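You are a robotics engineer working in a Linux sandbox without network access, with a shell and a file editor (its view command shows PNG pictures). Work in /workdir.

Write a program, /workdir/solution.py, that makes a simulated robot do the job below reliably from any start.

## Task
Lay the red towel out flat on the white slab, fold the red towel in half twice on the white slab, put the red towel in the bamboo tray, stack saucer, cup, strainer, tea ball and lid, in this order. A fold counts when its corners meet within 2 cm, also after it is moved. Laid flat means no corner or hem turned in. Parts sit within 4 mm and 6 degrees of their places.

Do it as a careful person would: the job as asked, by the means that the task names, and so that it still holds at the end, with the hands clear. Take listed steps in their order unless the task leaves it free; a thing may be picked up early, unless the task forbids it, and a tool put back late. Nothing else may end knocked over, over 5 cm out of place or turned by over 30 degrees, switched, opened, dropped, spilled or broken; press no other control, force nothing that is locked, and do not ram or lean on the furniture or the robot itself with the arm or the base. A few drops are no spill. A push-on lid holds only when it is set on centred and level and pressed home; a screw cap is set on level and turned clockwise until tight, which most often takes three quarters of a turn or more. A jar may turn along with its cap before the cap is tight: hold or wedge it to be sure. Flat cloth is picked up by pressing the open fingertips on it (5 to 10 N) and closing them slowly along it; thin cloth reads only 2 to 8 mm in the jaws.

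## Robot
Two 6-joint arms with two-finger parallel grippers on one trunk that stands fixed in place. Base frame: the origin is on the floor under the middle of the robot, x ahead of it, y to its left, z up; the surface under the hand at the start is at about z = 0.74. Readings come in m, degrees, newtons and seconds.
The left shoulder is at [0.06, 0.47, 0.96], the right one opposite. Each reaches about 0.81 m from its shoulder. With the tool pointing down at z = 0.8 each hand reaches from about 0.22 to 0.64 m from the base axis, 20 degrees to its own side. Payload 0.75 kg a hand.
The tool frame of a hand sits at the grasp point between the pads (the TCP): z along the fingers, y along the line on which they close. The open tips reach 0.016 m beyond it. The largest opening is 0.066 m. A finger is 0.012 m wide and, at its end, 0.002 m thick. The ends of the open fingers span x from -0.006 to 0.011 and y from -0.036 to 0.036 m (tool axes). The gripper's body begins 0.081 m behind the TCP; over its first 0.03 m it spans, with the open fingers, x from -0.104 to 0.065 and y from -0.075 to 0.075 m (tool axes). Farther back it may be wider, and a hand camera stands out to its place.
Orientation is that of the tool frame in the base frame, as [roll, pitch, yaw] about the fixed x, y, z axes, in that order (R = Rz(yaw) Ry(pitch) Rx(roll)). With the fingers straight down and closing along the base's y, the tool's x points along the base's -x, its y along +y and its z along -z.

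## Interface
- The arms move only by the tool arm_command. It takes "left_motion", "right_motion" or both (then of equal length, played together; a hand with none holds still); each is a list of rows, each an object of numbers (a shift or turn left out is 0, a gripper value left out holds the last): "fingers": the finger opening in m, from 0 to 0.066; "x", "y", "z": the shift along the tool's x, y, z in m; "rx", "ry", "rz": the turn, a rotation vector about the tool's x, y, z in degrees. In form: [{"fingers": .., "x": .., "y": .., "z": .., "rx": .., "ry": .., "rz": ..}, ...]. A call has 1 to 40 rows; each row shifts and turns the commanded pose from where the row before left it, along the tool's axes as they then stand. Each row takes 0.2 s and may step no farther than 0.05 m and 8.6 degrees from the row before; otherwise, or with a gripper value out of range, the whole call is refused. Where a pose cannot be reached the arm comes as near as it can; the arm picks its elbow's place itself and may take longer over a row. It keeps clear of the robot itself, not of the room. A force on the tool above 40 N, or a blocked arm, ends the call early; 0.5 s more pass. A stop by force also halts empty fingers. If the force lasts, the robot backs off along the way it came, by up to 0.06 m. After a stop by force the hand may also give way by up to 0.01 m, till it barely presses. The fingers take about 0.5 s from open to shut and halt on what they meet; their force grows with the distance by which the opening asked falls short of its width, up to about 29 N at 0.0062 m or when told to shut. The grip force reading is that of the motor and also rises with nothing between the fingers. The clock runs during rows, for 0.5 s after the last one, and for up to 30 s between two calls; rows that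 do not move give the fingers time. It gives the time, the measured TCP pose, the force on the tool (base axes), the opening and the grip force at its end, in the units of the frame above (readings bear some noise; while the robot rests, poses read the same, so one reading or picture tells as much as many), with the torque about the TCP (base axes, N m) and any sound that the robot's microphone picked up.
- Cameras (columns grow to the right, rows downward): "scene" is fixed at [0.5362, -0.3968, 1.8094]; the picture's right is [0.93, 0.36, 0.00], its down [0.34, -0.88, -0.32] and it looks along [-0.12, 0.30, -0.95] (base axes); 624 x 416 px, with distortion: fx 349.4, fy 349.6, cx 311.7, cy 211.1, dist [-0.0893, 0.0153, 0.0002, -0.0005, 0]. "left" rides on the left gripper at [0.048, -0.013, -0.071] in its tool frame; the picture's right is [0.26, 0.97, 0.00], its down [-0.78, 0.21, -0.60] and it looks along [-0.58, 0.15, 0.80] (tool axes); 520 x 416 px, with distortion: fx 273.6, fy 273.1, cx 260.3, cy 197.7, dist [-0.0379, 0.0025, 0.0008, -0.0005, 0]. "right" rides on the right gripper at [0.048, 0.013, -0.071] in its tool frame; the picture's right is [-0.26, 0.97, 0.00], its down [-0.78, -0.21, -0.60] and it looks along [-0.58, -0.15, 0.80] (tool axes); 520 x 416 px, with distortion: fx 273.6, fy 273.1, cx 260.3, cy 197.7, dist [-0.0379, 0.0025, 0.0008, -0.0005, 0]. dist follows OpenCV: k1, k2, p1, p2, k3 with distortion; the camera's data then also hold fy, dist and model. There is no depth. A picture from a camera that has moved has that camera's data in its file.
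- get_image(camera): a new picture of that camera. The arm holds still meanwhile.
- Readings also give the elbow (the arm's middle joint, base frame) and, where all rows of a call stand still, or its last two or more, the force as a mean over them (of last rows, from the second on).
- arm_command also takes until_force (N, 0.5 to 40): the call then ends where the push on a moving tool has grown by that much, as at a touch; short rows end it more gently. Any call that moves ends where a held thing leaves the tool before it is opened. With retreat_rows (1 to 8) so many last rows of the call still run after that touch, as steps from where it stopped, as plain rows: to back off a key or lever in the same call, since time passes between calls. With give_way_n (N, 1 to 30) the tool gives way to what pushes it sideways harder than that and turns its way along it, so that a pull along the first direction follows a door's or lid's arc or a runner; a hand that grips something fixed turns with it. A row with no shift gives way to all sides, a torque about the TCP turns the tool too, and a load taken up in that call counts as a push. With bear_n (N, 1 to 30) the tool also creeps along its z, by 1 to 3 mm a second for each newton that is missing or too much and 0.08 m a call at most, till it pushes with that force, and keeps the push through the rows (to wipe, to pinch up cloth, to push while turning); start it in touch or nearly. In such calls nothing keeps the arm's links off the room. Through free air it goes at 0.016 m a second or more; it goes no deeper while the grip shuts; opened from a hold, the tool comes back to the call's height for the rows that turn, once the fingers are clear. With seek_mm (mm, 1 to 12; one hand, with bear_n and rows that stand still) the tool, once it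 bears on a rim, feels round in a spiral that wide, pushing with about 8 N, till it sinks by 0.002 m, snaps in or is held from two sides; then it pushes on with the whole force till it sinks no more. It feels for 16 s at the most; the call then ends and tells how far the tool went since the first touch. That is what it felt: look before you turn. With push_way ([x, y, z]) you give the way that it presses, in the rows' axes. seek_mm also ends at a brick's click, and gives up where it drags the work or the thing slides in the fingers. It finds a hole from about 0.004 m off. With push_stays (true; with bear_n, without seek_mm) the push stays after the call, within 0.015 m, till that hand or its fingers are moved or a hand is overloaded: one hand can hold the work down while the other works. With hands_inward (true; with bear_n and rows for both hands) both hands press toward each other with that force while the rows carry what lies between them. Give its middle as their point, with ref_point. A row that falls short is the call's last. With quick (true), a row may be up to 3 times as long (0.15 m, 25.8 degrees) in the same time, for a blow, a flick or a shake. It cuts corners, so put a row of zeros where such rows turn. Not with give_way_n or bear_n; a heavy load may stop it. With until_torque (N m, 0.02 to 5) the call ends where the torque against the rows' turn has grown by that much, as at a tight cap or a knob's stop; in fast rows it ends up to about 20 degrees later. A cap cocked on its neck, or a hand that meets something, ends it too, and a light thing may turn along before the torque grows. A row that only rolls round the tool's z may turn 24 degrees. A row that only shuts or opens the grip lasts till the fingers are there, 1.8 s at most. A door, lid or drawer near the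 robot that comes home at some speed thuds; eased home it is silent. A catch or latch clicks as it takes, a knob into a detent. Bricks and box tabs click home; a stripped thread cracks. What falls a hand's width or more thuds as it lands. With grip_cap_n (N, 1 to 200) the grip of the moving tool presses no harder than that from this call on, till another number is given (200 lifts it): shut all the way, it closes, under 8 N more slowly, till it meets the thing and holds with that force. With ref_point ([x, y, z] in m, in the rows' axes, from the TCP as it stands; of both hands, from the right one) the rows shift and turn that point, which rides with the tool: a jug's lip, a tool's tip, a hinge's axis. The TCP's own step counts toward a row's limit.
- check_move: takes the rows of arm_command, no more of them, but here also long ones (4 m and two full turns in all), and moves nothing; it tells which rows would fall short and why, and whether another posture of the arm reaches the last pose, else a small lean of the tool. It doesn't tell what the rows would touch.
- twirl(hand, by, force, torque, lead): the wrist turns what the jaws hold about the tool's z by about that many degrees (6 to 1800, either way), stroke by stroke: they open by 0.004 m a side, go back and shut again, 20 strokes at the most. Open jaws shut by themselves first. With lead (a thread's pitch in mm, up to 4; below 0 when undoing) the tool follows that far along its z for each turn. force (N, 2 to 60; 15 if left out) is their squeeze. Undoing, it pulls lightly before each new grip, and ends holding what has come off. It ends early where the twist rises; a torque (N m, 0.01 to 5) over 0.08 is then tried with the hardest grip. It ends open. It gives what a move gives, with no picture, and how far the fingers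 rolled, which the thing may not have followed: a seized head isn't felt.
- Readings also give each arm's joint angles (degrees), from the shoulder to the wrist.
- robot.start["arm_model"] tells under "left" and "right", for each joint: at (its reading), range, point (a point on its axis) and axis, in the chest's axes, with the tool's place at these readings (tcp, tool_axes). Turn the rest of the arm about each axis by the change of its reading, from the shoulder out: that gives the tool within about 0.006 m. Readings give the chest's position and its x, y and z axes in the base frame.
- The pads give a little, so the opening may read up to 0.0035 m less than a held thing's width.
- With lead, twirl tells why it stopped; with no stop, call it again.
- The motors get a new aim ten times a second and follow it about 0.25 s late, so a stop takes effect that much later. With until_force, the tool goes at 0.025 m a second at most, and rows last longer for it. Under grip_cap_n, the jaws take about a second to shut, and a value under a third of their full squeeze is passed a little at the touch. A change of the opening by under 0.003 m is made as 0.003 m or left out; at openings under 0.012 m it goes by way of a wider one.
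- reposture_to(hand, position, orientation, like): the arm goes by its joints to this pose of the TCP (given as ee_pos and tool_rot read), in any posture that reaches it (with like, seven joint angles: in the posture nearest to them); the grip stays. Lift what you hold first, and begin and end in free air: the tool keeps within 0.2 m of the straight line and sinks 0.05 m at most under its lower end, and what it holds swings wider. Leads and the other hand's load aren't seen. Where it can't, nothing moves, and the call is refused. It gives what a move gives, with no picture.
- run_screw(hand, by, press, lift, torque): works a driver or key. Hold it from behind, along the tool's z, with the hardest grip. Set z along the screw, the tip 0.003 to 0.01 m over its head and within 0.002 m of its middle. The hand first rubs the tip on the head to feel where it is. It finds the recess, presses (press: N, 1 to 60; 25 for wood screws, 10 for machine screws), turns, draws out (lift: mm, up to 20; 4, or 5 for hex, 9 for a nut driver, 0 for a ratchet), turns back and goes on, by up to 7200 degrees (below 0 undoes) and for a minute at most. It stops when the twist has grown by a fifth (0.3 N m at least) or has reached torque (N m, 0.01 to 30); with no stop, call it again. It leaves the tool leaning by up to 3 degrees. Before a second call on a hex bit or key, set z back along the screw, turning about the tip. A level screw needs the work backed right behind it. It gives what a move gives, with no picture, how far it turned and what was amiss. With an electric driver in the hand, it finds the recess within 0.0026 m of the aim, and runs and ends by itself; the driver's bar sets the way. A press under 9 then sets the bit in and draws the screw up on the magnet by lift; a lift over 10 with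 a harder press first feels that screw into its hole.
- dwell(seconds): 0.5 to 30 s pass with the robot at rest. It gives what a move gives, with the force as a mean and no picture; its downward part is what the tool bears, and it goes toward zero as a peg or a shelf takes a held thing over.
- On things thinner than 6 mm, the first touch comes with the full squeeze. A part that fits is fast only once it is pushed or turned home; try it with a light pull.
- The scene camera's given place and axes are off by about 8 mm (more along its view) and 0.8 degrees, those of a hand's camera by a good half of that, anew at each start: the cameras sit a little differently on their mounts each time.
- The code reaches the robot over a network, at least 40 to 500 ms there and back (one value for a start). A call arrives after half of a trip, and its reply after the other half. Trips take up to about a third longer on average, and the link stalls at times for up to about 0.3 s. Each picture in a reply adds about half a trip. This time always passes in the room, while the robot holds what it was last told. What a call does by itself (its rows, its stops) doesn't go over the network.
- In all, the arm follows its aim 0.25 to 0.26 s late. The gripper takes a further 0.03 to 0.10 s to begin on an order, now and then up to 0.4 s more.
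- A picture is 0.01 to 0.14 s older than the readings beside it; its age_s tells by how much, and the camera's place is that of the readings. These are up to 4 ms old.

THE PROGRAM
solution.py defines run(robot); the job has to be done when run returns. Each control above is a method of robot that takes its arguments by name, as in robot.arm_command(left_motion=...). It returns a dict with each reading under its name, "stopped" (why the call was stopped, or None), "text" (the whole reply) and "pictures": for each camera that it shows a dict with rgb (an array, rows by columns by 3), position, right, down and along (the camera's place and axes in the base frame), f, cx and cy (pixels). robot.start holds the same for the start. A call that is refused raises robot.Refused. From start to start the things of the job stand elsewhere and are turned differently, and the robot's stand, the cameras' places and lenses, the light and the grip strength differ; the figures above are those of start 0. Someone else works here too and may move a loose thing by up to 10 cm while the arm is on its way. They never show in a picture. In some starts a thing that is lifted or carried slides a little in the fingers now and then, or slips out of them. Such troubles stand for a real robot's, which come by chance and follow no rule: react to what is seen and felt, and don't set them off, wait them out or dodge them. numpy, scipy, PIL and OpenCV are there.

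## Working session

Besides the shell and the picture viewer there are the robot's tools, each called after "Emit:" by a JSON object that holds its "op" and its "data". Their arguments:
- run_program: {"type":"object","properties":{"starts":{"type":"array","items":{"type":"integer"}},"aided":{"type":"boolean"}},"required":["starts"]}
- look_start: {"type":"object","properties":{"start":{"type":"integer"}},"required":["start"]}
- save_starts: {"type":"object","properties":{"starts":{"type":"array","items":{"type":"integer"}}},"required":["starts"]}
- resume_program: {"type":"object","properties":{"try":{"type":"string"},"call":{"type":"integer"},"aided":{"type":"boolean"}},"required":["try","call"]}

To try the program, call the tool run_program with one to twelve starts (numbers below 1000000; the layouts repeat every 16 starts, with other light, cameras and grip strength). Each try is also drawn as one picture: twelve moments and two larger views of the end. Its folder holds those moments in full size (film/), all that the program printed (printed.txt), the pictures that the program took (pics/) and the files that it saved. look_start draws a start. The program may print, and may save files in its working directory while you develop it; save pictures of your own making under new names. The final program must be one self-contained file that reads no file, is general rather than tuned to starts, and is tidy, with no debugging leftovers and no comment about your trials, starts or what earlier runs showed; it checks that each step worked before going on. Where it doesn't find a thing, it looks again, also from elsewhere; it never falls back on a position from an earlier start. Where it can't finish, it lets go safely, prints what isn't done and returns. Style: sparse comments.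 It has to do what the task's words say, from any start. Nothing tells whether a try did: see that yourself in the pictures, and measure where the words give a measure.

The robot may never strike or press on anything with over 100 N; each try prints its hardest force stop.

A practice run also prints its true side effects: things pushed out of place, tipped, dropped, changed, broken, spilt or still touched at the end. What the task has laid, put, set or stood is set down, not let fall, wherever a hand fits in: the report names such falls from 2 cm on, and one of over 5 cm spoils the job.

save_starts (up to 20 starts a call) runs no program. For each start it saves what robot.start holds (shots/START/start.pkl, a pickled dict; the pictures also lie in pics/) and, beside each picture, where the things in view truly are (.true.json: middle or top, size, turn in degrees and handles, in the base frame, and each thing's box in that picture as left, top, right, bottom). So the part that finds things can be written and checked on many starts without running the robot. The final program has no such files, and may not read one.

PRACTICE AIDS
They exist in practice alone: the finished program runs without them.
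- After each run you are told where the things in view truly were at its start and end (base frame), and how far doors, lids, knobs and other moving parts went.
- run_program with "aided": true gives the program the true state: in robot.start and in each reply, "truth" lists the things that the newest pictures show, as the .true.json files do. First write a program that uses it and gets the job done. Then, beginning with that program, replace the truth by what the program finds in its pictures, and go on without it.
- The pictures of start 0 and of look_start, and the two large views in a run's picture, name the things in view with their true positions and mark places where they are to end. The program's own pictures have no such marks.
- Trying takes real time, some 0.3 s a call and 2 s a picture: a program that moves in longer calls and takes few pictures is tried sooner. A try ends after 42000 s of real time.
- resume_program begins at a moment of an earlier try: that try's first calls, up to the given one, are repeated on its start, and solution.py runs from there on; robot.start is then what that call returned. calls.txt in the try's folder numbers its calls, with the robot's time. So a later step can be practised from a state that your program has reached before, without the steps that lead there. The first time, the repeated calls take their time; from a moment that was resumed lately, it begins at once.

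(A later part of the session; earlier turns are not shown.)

```bash
cd /workdir && cat src/flat.py
```

```text
# ---------------------------------------------------------------- laying the towel flat

DIAGONAL = float(np.hypot(LONG, SHORT))


def lane(rig):
    """Where the middle between the hands keeps clear of the tea things."""
    return min(rig.slab[1] - 0.02, rig.border - 0.25, 0.02)


def near_hem(rig):
    return max(rig.slab[0] - 0.195, 0.275)


def end_of(rig, top, way):
    """The cloth's farthest point that way with room for a hand, and the way into the cloth from there."""
    cloth = top.points
    free = cloth[has_room(rig, cloth)]
    if not len(free):
        raise Slip
    point = free[np.argmax(free @ way)]
    return point, unit(cloth[np.linalg.norm(cloth - point, axis=1) < 0.045].mean(0) - point)


def straddling(rig, h, p, inward):
    """A pose with the fingertips level, on both sides of the line from p inward as nearly as the arm can."""
    p = at(p, rig.table)
    off = wrap(heading(inward) - h.bearing(p), 180)
    for share in np.linspace(1, 0, 10):
        yaw = h.bearing(p) + share * off
        tilt = h.tilt_for(p, yaw)
        if tilt is not None and abs(tilt) <= (20 if share else 46):
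            return p, tool(yaw, tilt)
    raise Slip


def take_open_corner(rig, top):
    """Grips a corner that lies open to view. Gives the hand, or None."""
    def handy(c, h):
        return has_room(rig, c.point) and dist(c.point + BITE * c.inward, h.shoulder) < 0.69

    for guess in [c for c in find_corners(top) if handy(c, nearer_hand(rig, c.point))][:3]:
        h = nearer_hand(rig, guess.point)
        park(rig, [other(rig, h)])
        for c in find_corners(hover(rig, {h: guess.point + BITE * guess.inward})[h]):
            if c.flaw < 1.2 and handy(c, h):
                if pinch(rig, {h: straddling(rig, h, c.point + (BITE + c.ear / 2) * c.inward, c.inward)}):
                    return h
                let_go(rig, [h])
                break


def take_end(rig, h, guess, way):
    """Grips the cloth at its farthest point that way."""
    for bite in (BITE, BITE + 0.01, BITE + 0.02):
        for _ in range(4):
            point, inward = end_of(rig, hover(rig, {h: guess})[h], way)
            guess, moved = point, dist(point, guess)
            if moved < 0.03:
                break
        print('   end', point[:2], from_corner(rig, point)) #D
        if pinch(rig, {h: straddling(rig, h, point + bite * inward, inward)}):
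            return
        let_go(rig, [h])
    raise Slip


def take_near_end(rig, top):
    way = unit([-1.0, -0.2, 0])
    point = end_of(rig, top, way)[0]
    h = nearer_hand(rig, point)
    park(rig, [other(rig, h)])
    take_end(rig, h, point, way)
    return h


def take_top_layer(rig, top):
    """A pinch in the middle of folded cloth takes its top layer alone."""
    middle = top.points[ndimage.distance_transform_edt(top.cloth)[top.cloth].argmax()]
    h, floor = nearer_hand(rig, middle), 0.006 * (rig.slab[1] - middle[1] > 0.33)
    for force in (2.0, 4.0, 6.0):
        if pinch(rig, {h: carry(h, at(middle, rig.table + floor + 0.003))}, force):
            return h
        let_go(rig, [h])
    raise Slip


def hang_length(rig, h):
    """How far the towel hangs down from this hand, as the other hand sees it."""
    watcher = other(rig, h)
    rig.go({watcher: carry(watcher, [0.36, 0.4 * watcher.side, rig.table + 0.24], 35, -100 * watcher.side)})
    view, drops = rig.look(watcher), np.arange(0.1, 0.5, 0.003)
    pixels = view.pixels(h.tip - drops[:, None, None] * UP + np.arange(-0.12, 0.12, 0.003)[:, None] * direction(0))
    red = (redness(sample(view.rgb.astype(np.float32), pixels) / view.white) > 0.25) & view.within(pixels)
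    patches, count = ndimage.label(ndimage.binary_dilation(ndimage.binary_opening(red), iterations=3))
    return drops[(patches == 1 + np.bincount(patches.ravel())[1:].argmax()).any(1)].max() if count else 0.3


def trail(rig, h):
    """Lets the towel hang out from the hand, and draws its tail out on the table. Gives its length, the tail's likely place and its way."""
    near = np.array([nearest_x(rig) + 0.02, min(-0.14 * h.side, rig.border - 0.06), rig.table])
    far = at([near[0] + 0.235, min(near[1] + 0.3 * h.side, rig.border - 0.08)], rig.table)
    draw(rig, [{h: carry(h, p, tilt)} for p, tilt in ((at(h.tip, max(h.tip[2], rig.table + 0.15)), 15),
                                                      (at((h.tip + near) / 2, rig.table + 0.47), 35), (near + 0.49 * UP, 45))])
    length = np.clip(hang_length(rig, h) + 0.02, 0.22, DIAGONAL - BITE)
    print('  hangs %.3f' % length, lowest(rig, h)) #D
    draw(rig, [{h: carry(h, near + share * (far - near) + (length - sunk) * UP, tilt)} for share, sunk, tilt in
               ((0, -0.02, 45), (0.32, 0.025, 40), (0.74, 0.1, 35), (1, 0.18, 30))], step=0.02)
    return length, near + np.interp(length, (0.22, 0.35), (0.55, 0.37)) * (far - near), unit(near - far)


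def abreast(rig, x, height, width, tilt):
    return {h: carry(h, [x, lane(rig) + h.side * width / 2, rig.table + height], tilt, -50 * h.side) for h in rig.hands}


def stretch(rig, height, least, most):
    """Draws the towel taut between the hands. Gives their distance."""
    x = nearest_x(rig) + 0.275
    draw(rig, [{h: carry(h, at(h.tip, max(h.tip[2], rig.table + 0.14)), 10) for h in rig.hands}, abreast(rig, x, height, least, 35)], step=0.025)
    for width in np.arange(least + 0.02, most + 0.001, 0.02):
        draw(rig, [abreast(rig, x, height, width, 35)], step=0.006, free=False)
        if width - dist(rig.left.tip, rig.right.tip) > 0.014:
            break
    print('  taut %.3f' % dist(rig.left.tip, rig.right.tip), held_corners(rig)) #D
    return dist(rig.left.tip, rig.right.tip)


def swing_down(rig, x, height, width):
    """Swings the towel that hangs from this height onto the table so that it trails, and draws it toward the robot up to x."""
    draw(rig, [abreast(rig, x + 0.24, height + rise, width, 35) for rise in (0.015, 0)], rest=4)
    draw(rig, [abreast(rig, x + ahead, height - drop, width, tilt) for ahead, drop, tilt in
               ((0.31, -0.003, 35), (0.375, -0.006, 35), (0.26, 0.055, 30), (0.165, 0.145, 20), (0.115, 0.2, 15))], step=0.15, turn=20, quick=True)
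    draw(rig, [abreast(rig, x + ahead, low, width + 0.004, tilt) for ahead, low, tilt in ((0.05, 0.04, 10), (0, 0.013, 3))], step=0.018)


def take_diagonal(rig, h):
    """Hung up by any point, the towel has a corner lowest. The hands take that in turn till they hold a diagonal, and lay it down."""
    for turn in range(6):
        length, tail, way = trail(rig, h)
        if length < 0.32:
            put_down_at = carry(h, at(h.tip, rig.table + 0.03))
            draw(rig, [{h: put_down_at}])
            let_go(rig, [h])
            tail = end_of(rig, stand_back(rig), way)[0]
            h = nearer_hand(rig, tail - [0, 0.08 * h.side, 0])
            take_end(rig, h, tail, way)
            continue
        take_end(rig, other(rig, h), tail, way)
        width = stretch(rig, 0.27, 0.34 if length > 0.4 else 0.26, 0.44)
        draw(rig, [abreast(rig, nearest_x(rig) + ahead, height, width - 0.01, tilt) for ahead, height, tilt in
                   ((0.315, 0.23, 35), (0.235, 0.16, 30), (0.075, 0.05, 10), (0.015, 0.015, 0))], step=0.02)
        if width > DIAGONAL - 0.06 - 0.012 * turn:
            return
        let_go(rig, [h])
        park(rig, [h])
        h = other(rig, h)
    raise Slip


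def peak_way(h):
    return unit([1.0, 0.6 * h.side, 0])


def take_long_edge(rig):
    """Laid down by its diagonal the towel has two peaks. The stripes tell the upper one, which the hand on its side takes."""
    top = overview(rig)
    middle = at((rig.left.tip + rig.right.tip) / 2, top.origin[2])
    grain = top.grain(middle + np.mgrid[0.05:0.125:0.002, -0.045:0.045:0.002, 0:1].reshape(3, -1).T)[0]
    peaks = {h: end_of(rig, top, peak_way(h))[0] for h in rig.hands}
    h = min(peaks, key=lambda h: abs(wrap(grain - heading(peaks[h] - other(rig, h).tip), 90)))
    let_go(rig, [h])
    take_end(rig, h, peaks[h], peak_way(h))


def lay_out(rig):
    swing_down(rig, near_hem(rig) + 0.025, 0.297, stretch(rig, 0.33, 0.28, 0.38) - 0.011)
    let_go(rig, rig.hands)


def sweep(rig, h, origin, yaw, pin, path, gap):
    """One hand holds the towel down at pin while this one's fingertips graze it along the same threads.

    Places are (way from origin toward yaw, way to this hand's side, height)."""
    holder = other(rig, h)

    def pose(hand, place, lift=0.0):
        p = at(origin + place[0] * direction(yaw) + place[1] * direction(yaw + 90 * h.side), rig.table + place[2] + lift)
        p[:2] = max(p[0], 0.272), min(p[1], rig.border - 0.035)
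        if hand is holder:
            return p, hand.lean(p, 0.3 * hand.bearing(p) - 63 * hand.side, 30), gap if pin[0] == 0 else 0.036
        along_hem = path[0][0] == path[1][0]
        R = tool(yaw - 90 * h.side, np.interp(place[1], (0.04, 0.19), (25, -10))) if along_hem else tool(yaw + 25 * h.side)
        return p, h.ease(p, R, 2), gap

    rig.go({holder: pose(holder, pin, 0.08), h: pose(h, path[0], 0.08)})
    rig.go({holder: pose(holder, pin), h: pose(h, path[0], 0.012)}, step=0.014, free=False)
    rig.go({holder: pose(holder, pin)}, rest=1, press=9)
    rig.go({h: [pose(h, place) for place in path]}, step=0.012, free=False)
    print('  swept', h.name, len(path), ((holder.tip - pose(holder, pin)[0]) * 1000).round(1), ((h.tip - h.goal[0]) * 1000).round(1)) #D
    rig.go({holder: pose(holder, pin, 0.08), h: pose(h, path[-1], 0.08)})


def sweep_out(rig, sheet, k, height):
    """Sweeps along the long hem over corner k, out over the left (4) or right side (5), or out over the near hem (6)."""
    print('  HEM', k) #D
    if k < 4:
        side = 3 if k in (0, 3) else 1
        (middle, way), inside, end = sheet.lines[side], 0.026 * (2 - side), LONG / 2 + max(sheet.lack[side], 0) / 2 + 0.01
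        if side == 1:
            middle, way = sheet.lines[3][0] - sheet.depth * direction(heading(sheet.lines[3][1]) - 90), sheet.lines[3][1]
        sweep(rig, rig.hands[k // 2], middle, heading(way) - 90, (inside, -0.13, 0), [(inside, 0.02 * side, height), (inside, end, height)], 0.036)
    elif k < 6:
        sweep(rig, rig.hands[k - 4], sheet.middle, sheet.yaw, (0, -0.12, 0), [(0, 0.06, height), (0, LONG / 2 + sheet.waist[1] / 2, height)], OPEN)
    else:
        (middle, way), start = sheet.lines[3], min(2 * (SHORT - sheet.depth) + 0.028, 0.09)
        sweep(rig, other(rig, nearer_hand(rig, middle)), middle, heading(way) - 90, (-0.026, -0.012, 0), [(start - SHORT, 0, height), (0.005 - SHORT, 0, height)], 0.06)


def close_corners(rig, sheet):
    """Where the corners lie as seen from close by, and which of them are turned in."""
    points, turned_in = sheet.corners.copy(), np.ones(4, bool)
    for pair in ((0, 2), (1, 3)):
        tops = hover(rig, {h: points[k] + 0.015 * unit(points.mean(0) - points[k]) for h, k in zip(rig.hands, pair)})
        for h, k in zip(rig.hands, pair):
            c = next((c for c in find_corners(tops[h]) if dist(c.point, points[k]) < 0.035 and c.flaws[0] < 1.3), None)
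            print('   corner', k, c and (round(c.ear * 1000, 1), c.flaws.round(1), from_corner(rig, c.point))) #D
            if c:
                points[k], turned_in[k] = c.point, c.ear > (0.011 if k in (1, 2) else 0.007)
    return points, turned_in


def square_up(rig, sheet):
    """Slides the towel to where both hands can work on it. Gives it as it lies then."""
    middle, yaw, _ = edge_between(*sheet.corners[[0, 3]])
    goal = at([near_hem(rig) + SHORT, lane(rig)], middle[2])
    if abs(yaw) > 11:
        slide(rig, (middle, yaw), (goal, 0.0), {h: (-0.11, 0.13 * h.side) for h in rig.hands})
        return Sheet(stand_back(rig))
    return pull(rig, sheet, goal - middle) if dist(middle, goal) > 0.035 else sheet


def onto_slab(rig, sheet):
    if abs(sheet.yaw) > 11 or abs(sheet.middle[0] - near_hem(rig) - SHORT / 2) > 0.035:
        sheet = square_up(rig, sheet)
    for _ in range(2):
        spots = (sheet.corners - rig.slab) @ about_z(rig.slab_yaw)
        room = at(np.array(SLAB) / 2 - 0.004, 1)
        shift = np.maximum(-room - spots.min(0), 0) + np.minimum(room - spots.max(0), 0)
        shift[1] = min(shift[1], rig.border - 0.015 - sheet.corners[:, 1].max())
        if np.linalg.norm(shift) > 0.007:
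            sheet = pull(rig, sheet, shift)
    return sheet


def smooth(rig):
    """Sweeps out the worst corner or side, ever closer to the table, for as long as that helps. Gives the flat towel's corners."""
    before, vain, last = np.full(7, np.inf), np.zeros(7, int), None
    for steps_left in range(11, -1, -1):
        sheet = Sheet(stand_back(rig))
        if sheet.share < 0.7 or abs(sheet.lack[3]) > 0.09:
            break
        sheet = onto_slab(rig, sheet) if sheet.share > 0.955 else square_up(rig, sheet)
        flaws = np.maximum(sheet.lack, 0) + 0.5 * sheet.dents
        faults = np.r_[flaws + np.roll(flaws, 1) + 0.001 * np.maximum(sheet.angles - 105, 0), [2 * sheet.waist[1]] * 2, 8 * (SHORT - 0.006 - sheet.depth)]
        if sheet.share > 0.955 and sheet.lack.max() < 0.025 and sheet.dents.max() < 0.02:
            points, turned_in = close_corners(rig, sheet)
            short = np.tile([SHORT, LONG], 2) - np.linalg.norm(points - np.roll(points, -1, 0), axis=1)
            print('   short', (short * 1000).round()) #D
            if not turned_in.any() and max(*short, *sheet.waist) < 0.013 and sheet.dents.max() < 0.016:
                return points
            faults[:4] += 0.06 * turned_in
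        if last is not None:
            vain[last] += faults[last] > 0.8 * before[last]
        worth = faults * [0.7, 1, 1, 0.7, 1, 1, 1] * (vain < [2, 2, 2, 2, 1, 1, 2]) * 0.7 ** vain
        last, before = int(worth.argmax()), faults
        if worth[last] < 0.45 * faults.max() or not steps_left:
            break
        sweep_out(rig, sheet, last, 0.0008 if vain[last] else 0.002)
    raise Slip


def flatten(rig, folded):
    top = stand_back(rig)
    if Sheet(top).share < 0.9 or not folded:
        take_diagonal(rig, take_open_corner(rig, top) or take_near_end(rig, top) if not folded else take_top_layer(rig, top))
        take_long_edge(rig)
        lay_out(rig)
    return smooth(rig)
```

```bash
cd /workdir && cat src/dev.py dry.py t1.py f2.sh mk.sh
```

```text
import pickle
np.set_printoptions(precision=4, suppress=True, linewidth=200)
LOG, MOVES = [], []
def truth(rig, name='red towel', reply=None):
    for t in (reply or rig.last).get('truth') or []:
        if t['name'] == name: return t
import sys
_look = Rig.look
def look(self, hand=None, tag=None):
    if tag is None:
        f, names = sys._getframe(1), []
        while f and len(names) < 8:
            if not f.f_code.co_name.startswith('<'): names.append(f.f_code.co_name)
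            f = f.f_back
        tag = next(n for n in names if n not in ('overview', 'stand_back', 'hover', 'see_end', 'look_past'))
    else: names = ['']
    v = _look(self, hand); LOG[-1].update(p=v.p, R=v.R, tag=tag, table=self.table)
    if names[0] == 'overview': tell(self, '%s #%d' % (tag, len(LOG) - 1))
    return v
Rig.look = look
def picture(self, cam):
    self.seen = self.robot.get_image(camera=cam); pic = self.seen['pictures'][cam]
    LOG.append(dict(tag='', cam=cam, pic=dict(pic, rgb=cv2.imencode('.jpg', pic['rgb'], [cv2.IMWRITE_JPEG_QUALITY, 93, cv2.IMWRITE_JPEG_SAMPLING_FACTOR, cv2.IMWRITE_JPEG_SAMPLING_FACTOR_444])[1]), truth=self.seen.get('truth'), q={h.name: h.q.copy() for h in self.hands}, gap={h.name: h.gap for h in self.hands}, off={h.name: h.offset.copy() for h in self.hands}, clock=self.last['clock'], call=len(MOVES)))
    return pic
Rig.picture = picture
_send = Rig.send
def send(self, tracks, **o):
    n = len(next(iter(tracks.values())))
    least = min(space(*(h.balls(*h.forward((tracks[h][k][0] if h in tracks else h.q) + h.offset), (tracks[h][k][1] if h in tracks else None) or h.gap) for h in self.hands)) for k in range(n - 1, -1, -2))
    if least < 0.012: print('!! hands %.0f mm apart' % (least * 1000), self.last['clock'])
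    ok = _send(self, tracks, **o)
    MOVES.append({h.name: dict(aim=h.aim.copy(), goal=h.goal[0], order=h.order.copy(), q=h.q.copy(), F=h.force.copy(), gap=h.gap, moved=h in tracks, tip=h.tip) for h in self.hands} | dict(ok=ok, stopped=self.last['stopped'], clock=self.last['clock'], text=self.last['text'], n=len(next(iter(tracks.values()))), o=o))
    if not ok and not o.get('until_force') and 'held thing' not in str(self.last['stopped']): print('!! call not played', self.last['clock'], self.last['stopped'], [l for l in self.last['text'].split('\n') if 'short' in l])
    return ok
Rig.send = send
def state(rig, tag, h=None):
    s = '%-8s t=%.0f ' % (tag, rig.last['clock'])
    for k in ([h] if h else rig.hands):
        s += '%s %s gap %.4f F %s | ' % (k.name[0], k.tip, k.gap, k.force)
    print(s)
def towel(rig, tag, show=True):
    rig.look(None, tag)
    t = truth(rig, reply=rig.seen)
    if t and show: print('  towel', tag, t['own_corners'], t['lies_open'], t['top_z'], {k: v for k, v in t.items() if k not in ('name', 'centre', 'corners', 'own_corners', 'lies_open', 'top_z', 'box')} or '')
    return t
def save(**extra):
    pickle.dump(dict(pics=LOG, moves=MOVES, **extra), open('log.pkl', 'wb'))

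def mine(rig, p):
    s = np.array(truth(rig, 'white slab', rig.start0)['top'])
    return (np.array(p) - s) @ about_z(rig.slab_yaw).T + rig.slab
def corners_now(rig, tag, show=True):
    t = towel(rig, tag, False); c = mine(rig, t['own_corners'])
    if show: print('  towel', tag, (c * 1000).round().astype(int).tolist(), t['lies_open'], t['top_z'])
    return c
def keep(rig):
    return dict(border=rig.border, table=rig.table, slab=rig.slab, slab_yaw=rig.slab_yaw, scene=rig.scene, hands={h.name: (h.offset, h.shift, h.mount, h.fingers) for h in rig.hands},
                white={h.name if h else 'scene': w for h, w in rig.white.items()})
def resume(rig, run):
    if len(run) == 3:
        import glob
        key = lambda st: np.round(st['pictures']['scene']['position'] if 'scene' in st.get('pictures', {}) else rig.robot.get_image(camera='scene')['pictures']['scene']['position'], 4).tolist()
        me = key({})
        run = next(d.split('/')[-2] for d in glob.glob(f'/workdir/runs/{run}_start*/log.pkl') if key(pickle.load(open(d, 'rb'))['start0']) == me)
    S = pickle.load(open(f'/workdir/runs/{run}/log.pkl', 'rb'))
    rig.start0 = S.get('start0', S['start']); S = S['state']
    rig.table, rig.slab, rig.slab_yaw, rig.scene = S['table'], S['slab'], S['slab_yaw'], S['scene']
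    rig.white = {None: S['white']['scene']}; rig.border = S.get('border') or rig.slab[1] + 0.24
    for h in rig.hands:
        h.offset, h.shift, h.mount, h.fingers = S['hands'][h.name]; rig.white[h] = S['white'][h.name]

def run(robot):
    dog = threading.Timer(float(open('/workdir/dog.txt').read()), lambda: (save(start=robot.start, start0=rig.start0, state=keep(rig)), os._exit(3))); dog.daemon = True; dog.start()
    rig = Rig(robot); rig.start0 = robot.start
    try: job(rig)
    except Trouble as e: print('TROUBLE', e)
    finally: save(start=robot.start, start0=rig.start0, state=keep(rig))

def variant():
    lines = open('/workdir/variant.txt').read().strip().split('\n')
    open('/workdir/variant.txt', 'w').write('\n'.join(lines[1:]) + '\n')
    print('VARIANT', lines[0]); return eval(lines[0])
def spreadof(rig, tag):
    t = towel(rig, tag, False); c = mine(rig, t['own_corners'])
    d = max(dist(a, b) for a in c for b in c)
    print('  %s spread %.0f' % (tag, d * 1000), ((c - at(c.mean(0), rig.table)) * 1000).round().astype(int).tolist(), 'at', c.mean(0)[:2].round(3), t['lies_open'], t['top_z'])
    return c, mine(rig, t['corners'])
def press_open(rig, hands, to=0.064, force=3):
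    down = {h: h.aim for h in hands}
    rig.send({h: [(h.pushing(-force * UP), o) for o in np.linspace(0, to, int(to / 0.008) + 1)] for h in hands}, free=False)
    for h in hands: h.aim = down[h]
    rig.go({h: (h.goal[0] + 0.05 * UP,) for h in hands}, step=0.015)
def audit(rig, path, gap=0.01):
    L, R = rig.hands
    print('  audit', [('' if all(h.reaches(*p[h][:2], 1) for h in p) else 'X', round(space(*(h.balls(*p[h][:2], gap) for h in rig.hands)) * 1000),
          round(min((b[0][:, 2] - b[1])[:14].min() - rig.table for b in (h.balls(*p[h][:2], gap) for h in rig.hands)) * 1000)) for p in path])
    return path
def true_tray(rig):
    rig.look(None, 'tray'); t = truth(rig, 'towel tray', rig.seen)
    return at(mine(rig, t['top']), rig.table), wrap(t['yaw'] + 90 + np.degrees(rig.slab_yaw), 180)
def off_truth(rig, part, foot, axis):
    t = truth(rig, {'saucer': 'green saucer', 'cup': 'green tea cup', 'strainer': 'tea strainer', 'tea ball': 'pressed tea ball', 'lid': 'green cup lid'}[part.name], rig.seen)
    return '' if not t else 'T%s t%d' % (((foot + axis * part.height / 2 - mine(rig, t['centre'])) * 1000).round(1), t['tilt'])
def tea_report(rig):
    T = {t['name']: t for d in LOG for t in d['truth'] or []}
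    c = [np.array(T[n]['centre']) for n in ('green saucer', 'green tea cup', 'tea strainer', 'pressed tea ball', 'green cup lid')]
    print('TEA', [('%.1f' % (dist(c[a], c[b]) * 1000), '%.0f' % ((c[a][2] - c[b][2]) * 1000)) for a, b in ((1, 0), (2, 1), (3, 2), (4, 2))], rig.last['clock'])
import builtins, io
_out = open('mine.txt', 'w')
def print(*a, **k):
    builtins.print(*a, **k, file=_out); _out.flush()
    if str(a[0]).startswith(('TEA', 'TROUBLE', 'RESULT')): builtins.print(*a, **k)
def tell(rig, tag):
    t = truth(rig, reply=rig.seen)
    if t: print('  [%s t=%.0f]' % (tag, rig.last['clock']), ((mine(rig, t['own_corners']) - rig.table * UP) * 1000).round().astype(int).tolist(), 'open', t['lies_open'], 'top', t['top_z'])
    return t

def from_corner(rig, p):
    t = truth(rig, reply=rig.seen)
    if not t: return ''
    d = np.linalg.norm(mine(rig, t['own_corners']) - p, axis=1); return 'T c%d %.0f' % (d.argmin(), d.min() * 1000)
def held_corners(rig):
    if not rig.robot.start.get('truth'): return ''
    rig.look(None, 'taut'); return [from_corner(rig, h.tip) for h in rig.hands]
import threading, os
def layers(rig, tag, origin, yaw, fresh=True):
    if not rig.robot.start.get('truth') and not rig.seen.get('truth'): return
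    if fresh: rig.look(None, tag)
    t = truth(rig, reply=rig.seen)
    if not t: return print('  ', tag, 'hidden')
    c = mine(rig, t['own_corners']); A = np.array([direction(yaw), direction(yaw + 90), UP]).T
    f = lambda p: ((p - at(origin, rig.table)) @ A * 1000).round().astype(int).tolist()
    d = lambda a, b: round(np.linalg.norm(c[a] - c[b]) * 1000)
    print(tag, 't=%.0f' % rig.last['clock'], 'pairs', d(0, 1), d(2, 3), 'cross', d(0, 3), d(1, 2), 'all', max(d(a, b) for a in range(4) for b in range(4)), f(c), *(['hands', f(rig.left.tip), f(rig.right.tip), rig.left.gap, rig.right.gap] if fresh else []))
    return max(v for v in (d(0, 1), d(2, 3), d(0, 3), d(1, 2), 1) if v < 300)
def close_look(rig, tag, middle, yaw, width):
    spots = {h: at(middle + 0.015 * direction(yaw) + h.side * max(width / 2, 0.1) * direction(yaw + 90), rig.table + 0.09) for h in rig.hands}
    rig.go({h: (h.goal[0], h.ease(h.goal[0], tool(yaw)), OPEN) for h in rig.hands}, turn=7)
    rig.go({h: (p, h.ease(p, tool(yaw)), OPEN) for h, p in spots.items()}, rest=1)
    for h in rig.hands: rig.look(h, tag)
def pile(rig, tag, yaw, fresh=True):
    if not rig.robot.start.get('truth') and not rig.seen.get('truth'): return
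    if fresh: rig.look(None, tag)
    t = truth(rig, reply=rig.seen)
    if t:
        c = mine(rig, t['own_corners']); layers(rig, tag, c.mean(0), yaw, False); print('      at', (c.mean(0)[:2] * 1000).round(), 'top', t['top_z'], 'gap', rig.right.gap)
def lowest(rig, h):
    t = truth(rig, reply=rig.seen)
    return t and 'T %.3f' % (h.tip[2] - mine(rig, t['own_corners'])[:, 2].min())
def sides(rig, sheet):
    if dist(*sheet.corners[[0, 3]]) < 0.3: return
    ps = {h: (sheet.corners[k], tool(-90 * h.side + 20 * h.side, 35)) for h, k in zip(rig.hands, (0, 3))}
    rig.go({h: (p - 0.06 * R[:, 2] + 0.02 * UP, h.ease(p, R), OPEN) for h, (p, R) in ps.items() if h is rig.right})
    rig.look(rig.right, 'side')

import traceback
LIMIT = 9e9
def failed(rig):
    print('FAILED', repr(sys.exc_info()[1]), [l.split(' in ')[-1] + l.split(',')[1][5:] for l in traceback.format_exc().split('\n') if 'File' in l][1:], rig.last['clock'])
import pickle,sys,traceback,types
SRC=list('' if l.endswith('#D') and not l.startswith('V =') else l for n in 'base cam calib cloth towel flat tray fold'.split() for l in open(f'src/{n}.py').read().split('\n')); exec('\n'.join(SRC))
start=pickle.load(open('shots/0/start.pkl','rb'))
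W={}; NOW={}
def send(self,tracks,free=True,gain=1,**o):
    st=[f for f in traceback.extract_stack() if f.name not in('send','go','draw','<module>','lead','settle','move_jaws','<lambda>')]
    key=NOW['case']+' '+'/'.join(f.name for f in st[-2:])+' '+SRC[st[-1].lineno-1].strip()[:44]*(st[-1].filename=='<string>') if st else ''; w=W.setdefault(key,[1,99,1,1,0])
    for steps in zip(*tracks.values()):
        for h,(q,g) in zip(tracks,steps):
            h.q=h.aim=h.order=h.slack=q
            if g is not None: h.gap=max(g,0.002)
        B=[h.balls(*h.pose,h.gap) for h in self.hands]
        w[0]=min(w[0],space(*B)); w[1]=min([w[1]]+[np.degrees(min((h.q-LOW).min(),(HIGH-h.q).min())) for h in tracks])
        for c,r in B:
            w[2]=min(w[2],(np.hypot(np.maximum(c[:,0]-0.185,0),np.maximum(c[:,2]-0.833,0))-r).min()); w[3]=min(w[3],(c[:,2]-r)[np.r_[:14,22]].min()-0.74)
        w[4]=max([w[4]]+[np.degrees(np.arccos(min(-h.pose[1][2,2],1))) for h in tracks])
    return True
Rig.send=send; Hand.pushing=lambda s,q,f:q
Rig.fingers=lambda s,hs,o,**k:[setattr(h,'gap',o) for h in hs]
Rig.look=lambda *a:None
def fake(c,yaw,size=(LONG,SHORT),waist=(0,0)):
    k=np.array([at(c,0.74)+a*size[1]/2*direction(yaw)+b*size[0]/2*direction(yaw+90) for a,b in((1,1),(-1,1),(-1,-1),(1,-1))])
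    return types.SimpleNamespace(corners=k,middle=k.mean(0),depth=size[1]-waist[0],yaw=yaw,share=1,lack=np.zeros(4),waist=waist,lines=[((a+b)/2,unit(b-a)) for a,b in zip(k,np.roll(k,-1,0))])
see_corner=lambda rig,h,guess,*a:guess
def see_end(rig,c,ends,r): NOW['end']=edge_between(*ends); return ends
see_edge=lambda *a:0.0
hang_length=(lambda f:lambda rig,h:(rig.go({other(rig,h): carry(other(rig,h), [0.36, 0.4 * -h.side, rig.table + 0.24], 35, 100 * h.side)}),NOW['len'])[1])(0)
_slide=slide
def slide(rig,a,b,s): NOW['slid']=b; _slide(rig,a,b,s)
def stand_back(rig): park(rig); return sys._getframe(1).f_code.co_name
def Sheet(tag,size=(LONG,SHORT),yaw=0):
    if size==(LONG,SHORT): return fake(*NOW['slid'],size)
    return fake(*NOW['slid'],size) if yaw==V['spin'] else fake([0.402,lane(rig)],0,size)
def folded(rig,size,yaw): park(rig); return Sheet('',size,yaw)
Top=lambda *a:None; Ridge.aim=lambda *a:None
find_corners=lambda t:[]
end_of=lambda rig,top,way:(NOW['guess'],-way)
_te=take_end
def take_end(rig,h,g,w): NOW['guess']=g; _te(rig,h,g,w)
find_tray=lambda rig:(rig.go({rig.right: (*carry(rig.right, aside(rig)[0] + [-0.08, 0, 0.33], 0, 0), OPEN)}),aside(rig))[1]
for sx,sy,b in ((0.448,-0.02,0.24),(0.448,0.03,0.145),(0.448,0.08,0.2),(0.498,-0.07,0.23),(0.498,0.08,0.24)):
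    rig=Rig(types.SimpleNamespace(start=start)); rig.slab=np.array([sx,sy,0.74]); rig.border=sy+b; NOW['case']=''; park(rig); W.clear(); print('==',sx,sy,b)
    c=np.array([near_hem(rig)+0.135,lane(rig),0.74]); s=fake(c,0); L,R=rig.hands
    def held(h): pinch(rig,{h:straddling(rig,h,c-[0.1,0,0],direction(0))}); return h
    def diag(h,l): NOW['len']=l; NOW['guess']=c-[0.05,0,0]; take_diagonal(rig,held(h))
    def lay(): [setattr(h,'gap',0.002) for h in rig.hands]; lay_out(rig)
    cases={'fold':lambda:stow(rig,*second_fold(rig,first_fold(rig,s.corners)))}
    if sys.argv[1:]:
        cases={**{'hem%d%s'%(k,'L'*(w>0)):lambda k=k,w=w:sweep_out(rig,fake(c,0,waist=(w,0)),k,0.002) for k in range(7) for w in (0,0.04)},'close':lambda:close_corners(rig,s),
          'square':lambda:square_up(rig,fake(c,20)),'diagL':lambda:diag(L,0.44),'diagR':lambda:diag(R,0.33),'lay':lay,
          **{'pull%d'%a:lambda a=a:pull(rig,fake(c-0.04*direction(a),0),0.04*direction(a)) for a in range(0,360,45)}}
    for NOW['case'],f in cases.items():
        try: f()
        except (Trouble,Slip): print(NOW['case'],traceback.format_exc()[-300:])
        rig.go({h:(at(h.tip,max(h.tip[2],0.88)),None,OPEN) for h in rig.hands}); park(rig)
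    for k,w in W.items():
        if w[0]<0.012 or w[1]<0.3 or w[2]<0.012 or w[3]<0.02 or w[4]>66: print('  %-75s apart %.0f joint %.1f stand %.0f low %.0f tilt %.0f'%(k,w[0]*1e3,w[1],w[2]*1e3,w[3]*1e3,w[4]))
exec(open('dry.py').read().split('for sx,sy,b in')[0])
rig=Rig(types.SimpleNamespace(start=start))
def margin(r,ahead,height,roll):
    out=[]
    for h,left in r.places.items():
        p=r.middle+ahead*direction(r.yaw)+left*direction(r.yaw+90)+height*UP
        q=h.inverse(p,about_z(np.radians(r.yaw))@about_y(np.radians(roll))@r.tools[h],np.array([0,0,1,0,1.,0]))
        m=np.minimum(q-LOW,HIGH-q); out.append('%s%d:%.0f'%(h.name[0],m.argmin()+1,np.degrees(m.min())))
    return ' '.join(out)
r=Ridge(rig,[0.43,-0.085],-140,{h:-0.046*h.side for h in rig.hands},34)
L=0.178
for yaw,end in ((-175,(0.32,-0.01)),(-165,(0.32,-0.04)),(-160,(0.32,-0.06)),(-150,(0.33,-0.1))):
    r.yaw=yaw;r.middle=at(end,0.74);print(yaw,end)
    for a,z in ((-0.12-L,L+0.031),(-L,L-0.042),(0.065-L,L-0.085),(0,0.006)):
        print('  ',round(a,3),[margin(r,a,z,roll) for roll in (0,12,24,36)])
r=Ridge(rig,[0.41,-0.13],-118,{rig.right:0.})
for yaw in (-125,-118,-110,-100):
  for end in ((0.41,-0.13),(0.43,-0.15)):
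    r.yaw=yaw;r.middle=at(end,0.74);print(yaw,end,[margin(r,0,0.006,roll) for roll in (0,12,24,30,36)])
r=Ridge(rig,[0.43,-0.085],-140,{h:-0.046*h.side for h in rig.hands},34)
for yaw in (-125,-118,-110,-100):
  for end in ((0.41,-0.13),(0.42,-0.15),(0.40,-0.11)):
    r.yaw=yaw;r.middle=at(end,0.74);print(yaw,end,[margin(r,a,0.006,0) for a in (0,0.025)])
for r in "$@"; do grep -v "sheet\|\[job\|\[second\|\[folded\|tray\|^touch\|^freed\|^before\|^half\|^shut\|^rim\|^down\|FAILED" runs/${r}_start*/mine.txt | sed 's/hands \[[^]]*\]//' | cut -c1-200; done
#!/bin/bash
cd /workdir; f=""; for n in "$@"; do f="$f src/$n.py"; done; cat $f > solution.py; python3 -m py_compile solution.py && date
```

```bash
cd /workdir && python3 t1.py; cat runs/151_start*/mine.txt | cut -c1-220; cat ed.py
```

```text
-175 (0.32, -0.01)
   -0.298 ['l3:-13 r3:-13', 'l3:-13 r3:-13', 'l3:22 r3:-13', 'l5:16 r2:20']
   -0.178 ['l2:29 r2:22', 'l5:22 r2:29', 'l5:7 r5:14', 'l5:-8 r5:-2']
   -0.113 ['l5:23 r2:30', 'l5:9 r5:17', 'l5:-6 r5:1', 'l5:-9 r5:-10']
   0 ['l5:3 r5:11', 'l5:-10 r5:-1', 'l5:-5 r5:-2', 'l5:10 r4:-1']
-165 (0.32, -0.04)
   -0.298 ['l3:-0 r3:-13', 'l3:24 r3:-13', 'l5:26 r3:-13', 'l5:12 r3:4']
   -0.178 ['l5:28 r2:16', 'l5:15 r2:25', 'l5:4 r5:22', 'l5:-1 r5:7']
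   -0.113 ['l5:15 r2:27', 'l5:4 r5:25', 'l5:-3 r5:11', 'l5:2 r5:0']
   0 ['l5:-5 r5:19', 'l5:-12 r5:8', 'l5:0 r6:-3', 'l5:13 r4:10']
-160 (0.32, -0.06)
   -0.298 ['l3:18 r3:-13', 'l2:29 r3:-13', 'l5:23 r3:-13', 'l5:12 r3:-13']
   -0.178 ['l5:24 r2:13', 'l5:13 r2:24', 'l5:6 r5:27', 'l5:5 r5:13']
   -0.113 ['l5:12 r2:26', 'l5:3 r5:30', 'l5:1 r5:16', 'l5:8 r5:6']
   0 ['l5:-7 r5:24', 'l5:-6 r5:12', 'l5:5 r6:-7', 'l5:17 r5:16']
-150 (0.33, -0.1)
   -0.298 ['l2:30 r3:-13', 'l5:30 r3:-13', 'l5:22 r3:-13', 'l5:17 r3:-13']
   -0.178 ['l5:19 r3:-6', 'l5:14 r2:19', 'l5:13 r2:27', 'l5:17 r5:24']
   -0.113 ['l5:9 r2:23', 'l5:8 r2:29', 'l5:13 r5:26', 'l5:21 r6:12']
   0 ['l5:-2 r2:30', 'l5:6 r5:22', 'l5:17 r6:-4', 'l2:16 r5:21']
-125 (0.41, -0.13) ['r2:25', 'r5:19', 'r5:0', 'r5:-7', 'r5:-6']
-125 (0.43, -0.15) ['r2:25', 'r5:19', 'r5:2', 'r5:-5', 'r5:-4']
-118 (0.41, -0.13) ['r2:25', 'r5:19', 'r5:3', 'r5:-3', 'r5:-2']
-118 (0.43, -0.15) ['r2:25', 'r5:20', 'r5:5', 'r5:-0', 'r5:0']
-110 (0.41, -0.13) ['r2:25', 'r5:21', 'r5:7', 'r5:3', 'r5:4']
-110 (0.43, -0.15) ['r2:25', 'r5:22', 'r5:9', 'r5:5', 'r5:6']
-100 (0.41, -0.13) ['r2:25', 'r5:23', 'r5:12', 'r5:10', 'r5:11']
-100 (0.43, -0.15) ['r2:25', 'r5:24', 'r5:14', 'r5:12', 'r5:13']
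-125 (0.41, -0.13) ['l2:10 r2:12', 'l2:6 r2:16']
-125 (0.42, -0.15) ['l2:4 r2:11', 'l2:-1 r2:16']
-125 (0.4, -0.11) ['l2:14 r2:11', 'l2:12 r2:16']
-118 (0.41, -0.13) ['l2:7 r2:8', 'l2:2 r2:12']
-118 (0.42, -0.15) ['l2:0 r2:8', 'l2:-9 r2:12']
-118 (0.4, -0.11) ['l2:12 r2:7', 'l2:8 r2:12']
-110 (0.41, -0.13) ['l2:2 r2:3', 'l2:-6 r2:8']
-110 (0.42, -0.15) ['l2:-8 r2:3', 'l2:-14 r2:8']
-110 (0.4, -0.11) ['l2:9 r2:2', 'l2:3 r2:8']
-100 (0.41, -0.13) ['l2:-10 r2:-6', 'l2:-14 r2:1']
-100 (0.42, -0.15) ['l2:-14 r2:-5', 'l2:-14 r2:2']
-100 (0.4, -0.11) ['l2:2 r2:-8', 'l2:-10 r2:1']
VARIANT dict(all=1)
  [job #0 t=252] [[478, -179, 6], [478, 211, 11], [475, 216, 7], [477, -175, 4]] open 0.51 top 0.753
   sheet 1.088 yaw -0 [110.  97. 101.  93.] [ 2. -8. -4. -4.] [5. 4. 2. 5.] [ -6. -10.] 142
  [second_fold #1 t=269] [[324, -263, 6], [621, -9, 11], [623, -4, 7], [327, -260, 4]] open 0.52 top 0.752
   sheet 1.091 yaw -50 [113. 103. 101. 105.] [ 1. -7. -5. -5.] [5. 4. 4. 6.] [ -6. -10.] 142
spun t=269 pairs 391 391 cross 5 7 all 395 [[199, 67, 6], [-191, 64, 11], [-196, 62, 7], [195, 67, 4]]
   down left [ 0.9 -4.4 11. ] tilt 34
   down right [2.8 3.2 9.2] tilt 34
pinched t=283 pairs 351 354 cross 2 7 all 356 [[180, 60, 6], [-170, 75, 10], [-176, 73, 6], [178, 61, 5]] hands [-1, -42, 6] [-2, 43, 7] 0.002 0.0032
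raised t=284 pairs 338 339 cross 4 5 all 343 [[174, 55, 6], [-164, 71, 9], [-169, 70, 7], [170, 56, 5]] hands [1, -44, 41] [-2, 41, 40] 0.002 0.0032
hang t=292 pairs 44 21 cross 7 20 all 44 [[-189, 50, 22], [-231, 45, 35], [-213, 46, 26], [-192, 44, 26]] hands [-201, -45, 211] [-201, 43, 207] 0.002 0.0032
touch t=294 pairs 13 12 cross 4 5 all 13 [[-222, 55, 1], [-228, 58, 12], [-232, 58, 9], [-225, 52, 2]] hands [-108, -44, 98] [-113, 45, 98] 0.002 0.0032
freed t=300 pairs 14 14 cross 4 5 all 14 [[-165, 25, 1], [-172, 29, 12], [-176, 29, 9], [-167, 21, 2]] hands [28, -53, 66] [26, 56, 74] 0.0496 0.0499
  [folded #13 t=305] [[504, -77, 1], [512, -79, 12], [515, -77, 9], [504, -73, 2]] open 0.26 top 0.768
   sheet 1.065 yaw -147 [107. 117. 105.  98.] [ 3.  0. -0.  6.] [ 5.  6. 10. 10.] [ 1. -6.] 199
CHECK True [[5, 3, -2, 4], [4, 5, 9, 12]]
FOLD t=305 pairs 14 14 cross 4 5 all 14 [[-81, 64, 1], [-86, 70, 12], [-90, 70, 9], [-83, 60, 2]]
   tray [ 0.4553 -0.511   0.7578] -73.5 0.86
   tray [ 0.4548 -0.5135  0.7578] -72.5 0.89
!! call not played 310.4 None ['right hand out of reach, approached as far as the arm can: row 16 (row 16: joint 6 at its end (1 is at the shoulder); short by 0.017 m and 4.0 degrees)']
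!! call not played 311.2 None ['right hand out of reach, approached as far as the arm can: row 1 (row 1: joint 6 at its end (1 is at the shoulder); short by 0.019 m and 4.0 degrees)']
!! call not played 311.9 None ['right hand out of reach, approached as far as the arm can: row 1 (row 1: joint 6 at its end (1 is at the shoulder); short by 0.017 m and 3.0 degrees)']
!! call not played 312.7 None ['right hand out of reach, approached as far as the arm can: row 1 (row 1: joint 6 at its end (1 is at the shoulder); short by 0.018 m and 3.0 degrees)']
!! call not played 313.7 None ['right hand out of reach, approached as far as the arm can: row 2 (row 2: joint 6 at its end (1 is at the shoulder); short by 0.006 m and 3.0 degrees)']
!! call not played 314.7 None ['right hand out of reach, approached as far as the arm can: row 2 (row 2: joint 6 at its end (1 is at the shoulder); short by 0.003 m and 3.0 degrees)']
!! call not played 315.5 None ['right hand out of reach, approached as far as the arm can: row 1 (row 1: joint 6 at its end (1 is at the shoulder); short by 0.012 m and 1.0 degrees)']
!! call not played 316.2 None ['right hand out of reach, approached as far as the arm can: row 1 (row 1: joint 6 at its end (1 is at the shoulder); short by 0.012 m and 1.0 degrees)']
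before t=316 pairs 14 14 cross 4 5 all 14 [[-157, 25, 1], [-164, 29, 12], [-168, 29, 9], [-159, 21, 2]] hands [-132, -599, 287] [21, 9, 68] 0.0655 0.04
!! call not played 317.2 None ['right hand out of reach, approached as far as the arm can: row 1 (row 1: joint 6 at its end (1 is at the shoulder); short by 0.013 m and 1.0 degrees)']
!! call not played 318.0 None ['right hand out of reach, approached as far as the arm can: row 1 (row 1: joint 6 at its end (1 is at the shoulder); short by 0.012 m and 1.0 degrees)']
!! call not played 318.8 None ['right hand out of reach, approached as far as the arm can: row 1 (row 1: joint 6 at its end (1 is at the shoulder); short by 0.012 m and 1.0 degrees)']
!! call not played 319.6 None ['right hand out of reach, approached as far as the arm can: row 1 (row 1: joint 6 at its end (1 is at the shoulder); short by 0.012 m and 1.0 degrees)']
half shut t=320 pairs 14 14 cross 4 5 all 14 [[-157, 25, 1], [-164, 29, 12], [-168, 29, 9], [-159, 21, 2]] hands [-132, -599, 287] [23, 8, 62] 0.0655 0.04
!! call not played 320.5 None ['right hand out of reach, approached as far as the arm can: row 1 (row 1: joint 6 at its end (1 is at the shoulder); short by 0.02 m and 2.0 degrees)']
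!! call not played 321.3 None ['right hand out of reach, approached as far as the arm can: row 1 (row 1: joint 6 at its end (1 is at the shoulder); short by 0.028 m and 2.0 degrees)']
!! call not played 322.1 None ['right hand out of reach, approached as far as the arm can: row 1 (row 1: joint 6 at its end (1 is at the shoulder); short by 0.028 m and 3.0 degrees)']
!! call not played 322.9 None ['right hand out of reach, approached as far as the arm can: row 1 (row 1: joint 6 at its end (1 is at the shoulder); short by 0.026 m and 3.0 degrees)']
shut t=323 pairs 14 14 cross 4 5 all 14 [[-157, 25, 1], [-164, 29, 12], [-168, 29, 9], [-159, 21, 2]] hands [-132, -599, 287] [19, 8, 48] 0.0655 0.0
!! call not played 323.9 None ['right hand out of reach, approached as far as the arm can: row 1 (row 1: joint 6 at its end (1 is at the shoulder); short by 0.009 m and 4.0 degrees)']
   SLIP [(0.0, array([ 0.3355, -0.1214,  0.7871]))]
FAILED Slip() ['stow 1497', 'draw 899'] 323.9
class F:
    def __init__(s,n): s.n=n if '.' in n else f'/workdir/src/{n}.py'; s.s=open(s.n).read()
    def cut(s,a,b,new=''):
        i=s.s.index(a); j=s.s.index(b,i) if b else len(s.s); s.s=s.s[:i]+new+s.s[j:]; return s.w()
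    def rep(s,a,b):
        assert a in s.s,a; s.s=s.s.replace(a,b); return s.w()
    def w(s): open(s.n,'w').write(s.s); return s
```

```bash
cd /workdir && cat raw.py | head -30; W=420 C=3 python3 raw.py "151_start2:freed,before,half shut,shut"
```

```text
import pickle,sys,os,cv2
from mont import mont
# raw.py run:tag,tag|i ... : raw pictures
ims=[];lab=[];W=int(os.environ.get('W',380))
for a in sys.argv[1:]:
    r,ks=a.split(':');D=pickle.load(open(f'runs/{r}/log.pkl','rb'))
    for k in ks.split(','):
        for i in ([int(k)] if k.lstrip('-').isdigit() else [i for i,d in enumerate(D['pics']) if d['tag']==k and d['cam']!='scene']):
            d=D['pics'][i];im=d['pic']['rgb']
            if im.ndim<3: im=cv2.imdecode(im,1)
            im=im[...,::-1] if d['cam']=='scene' else im[::-1,::-1,::-1]
            ims.append(cv2.resize(im,(W,W*4//5),interpolation=cv2.INTER_AREA));lab.append('%s #%d %s'%(r[:3]+r[9:].join('s '),i,d['tag']))
mont(ims,'v/m.png',int(os.environ.get('C',4)),1,labels=lab)
```

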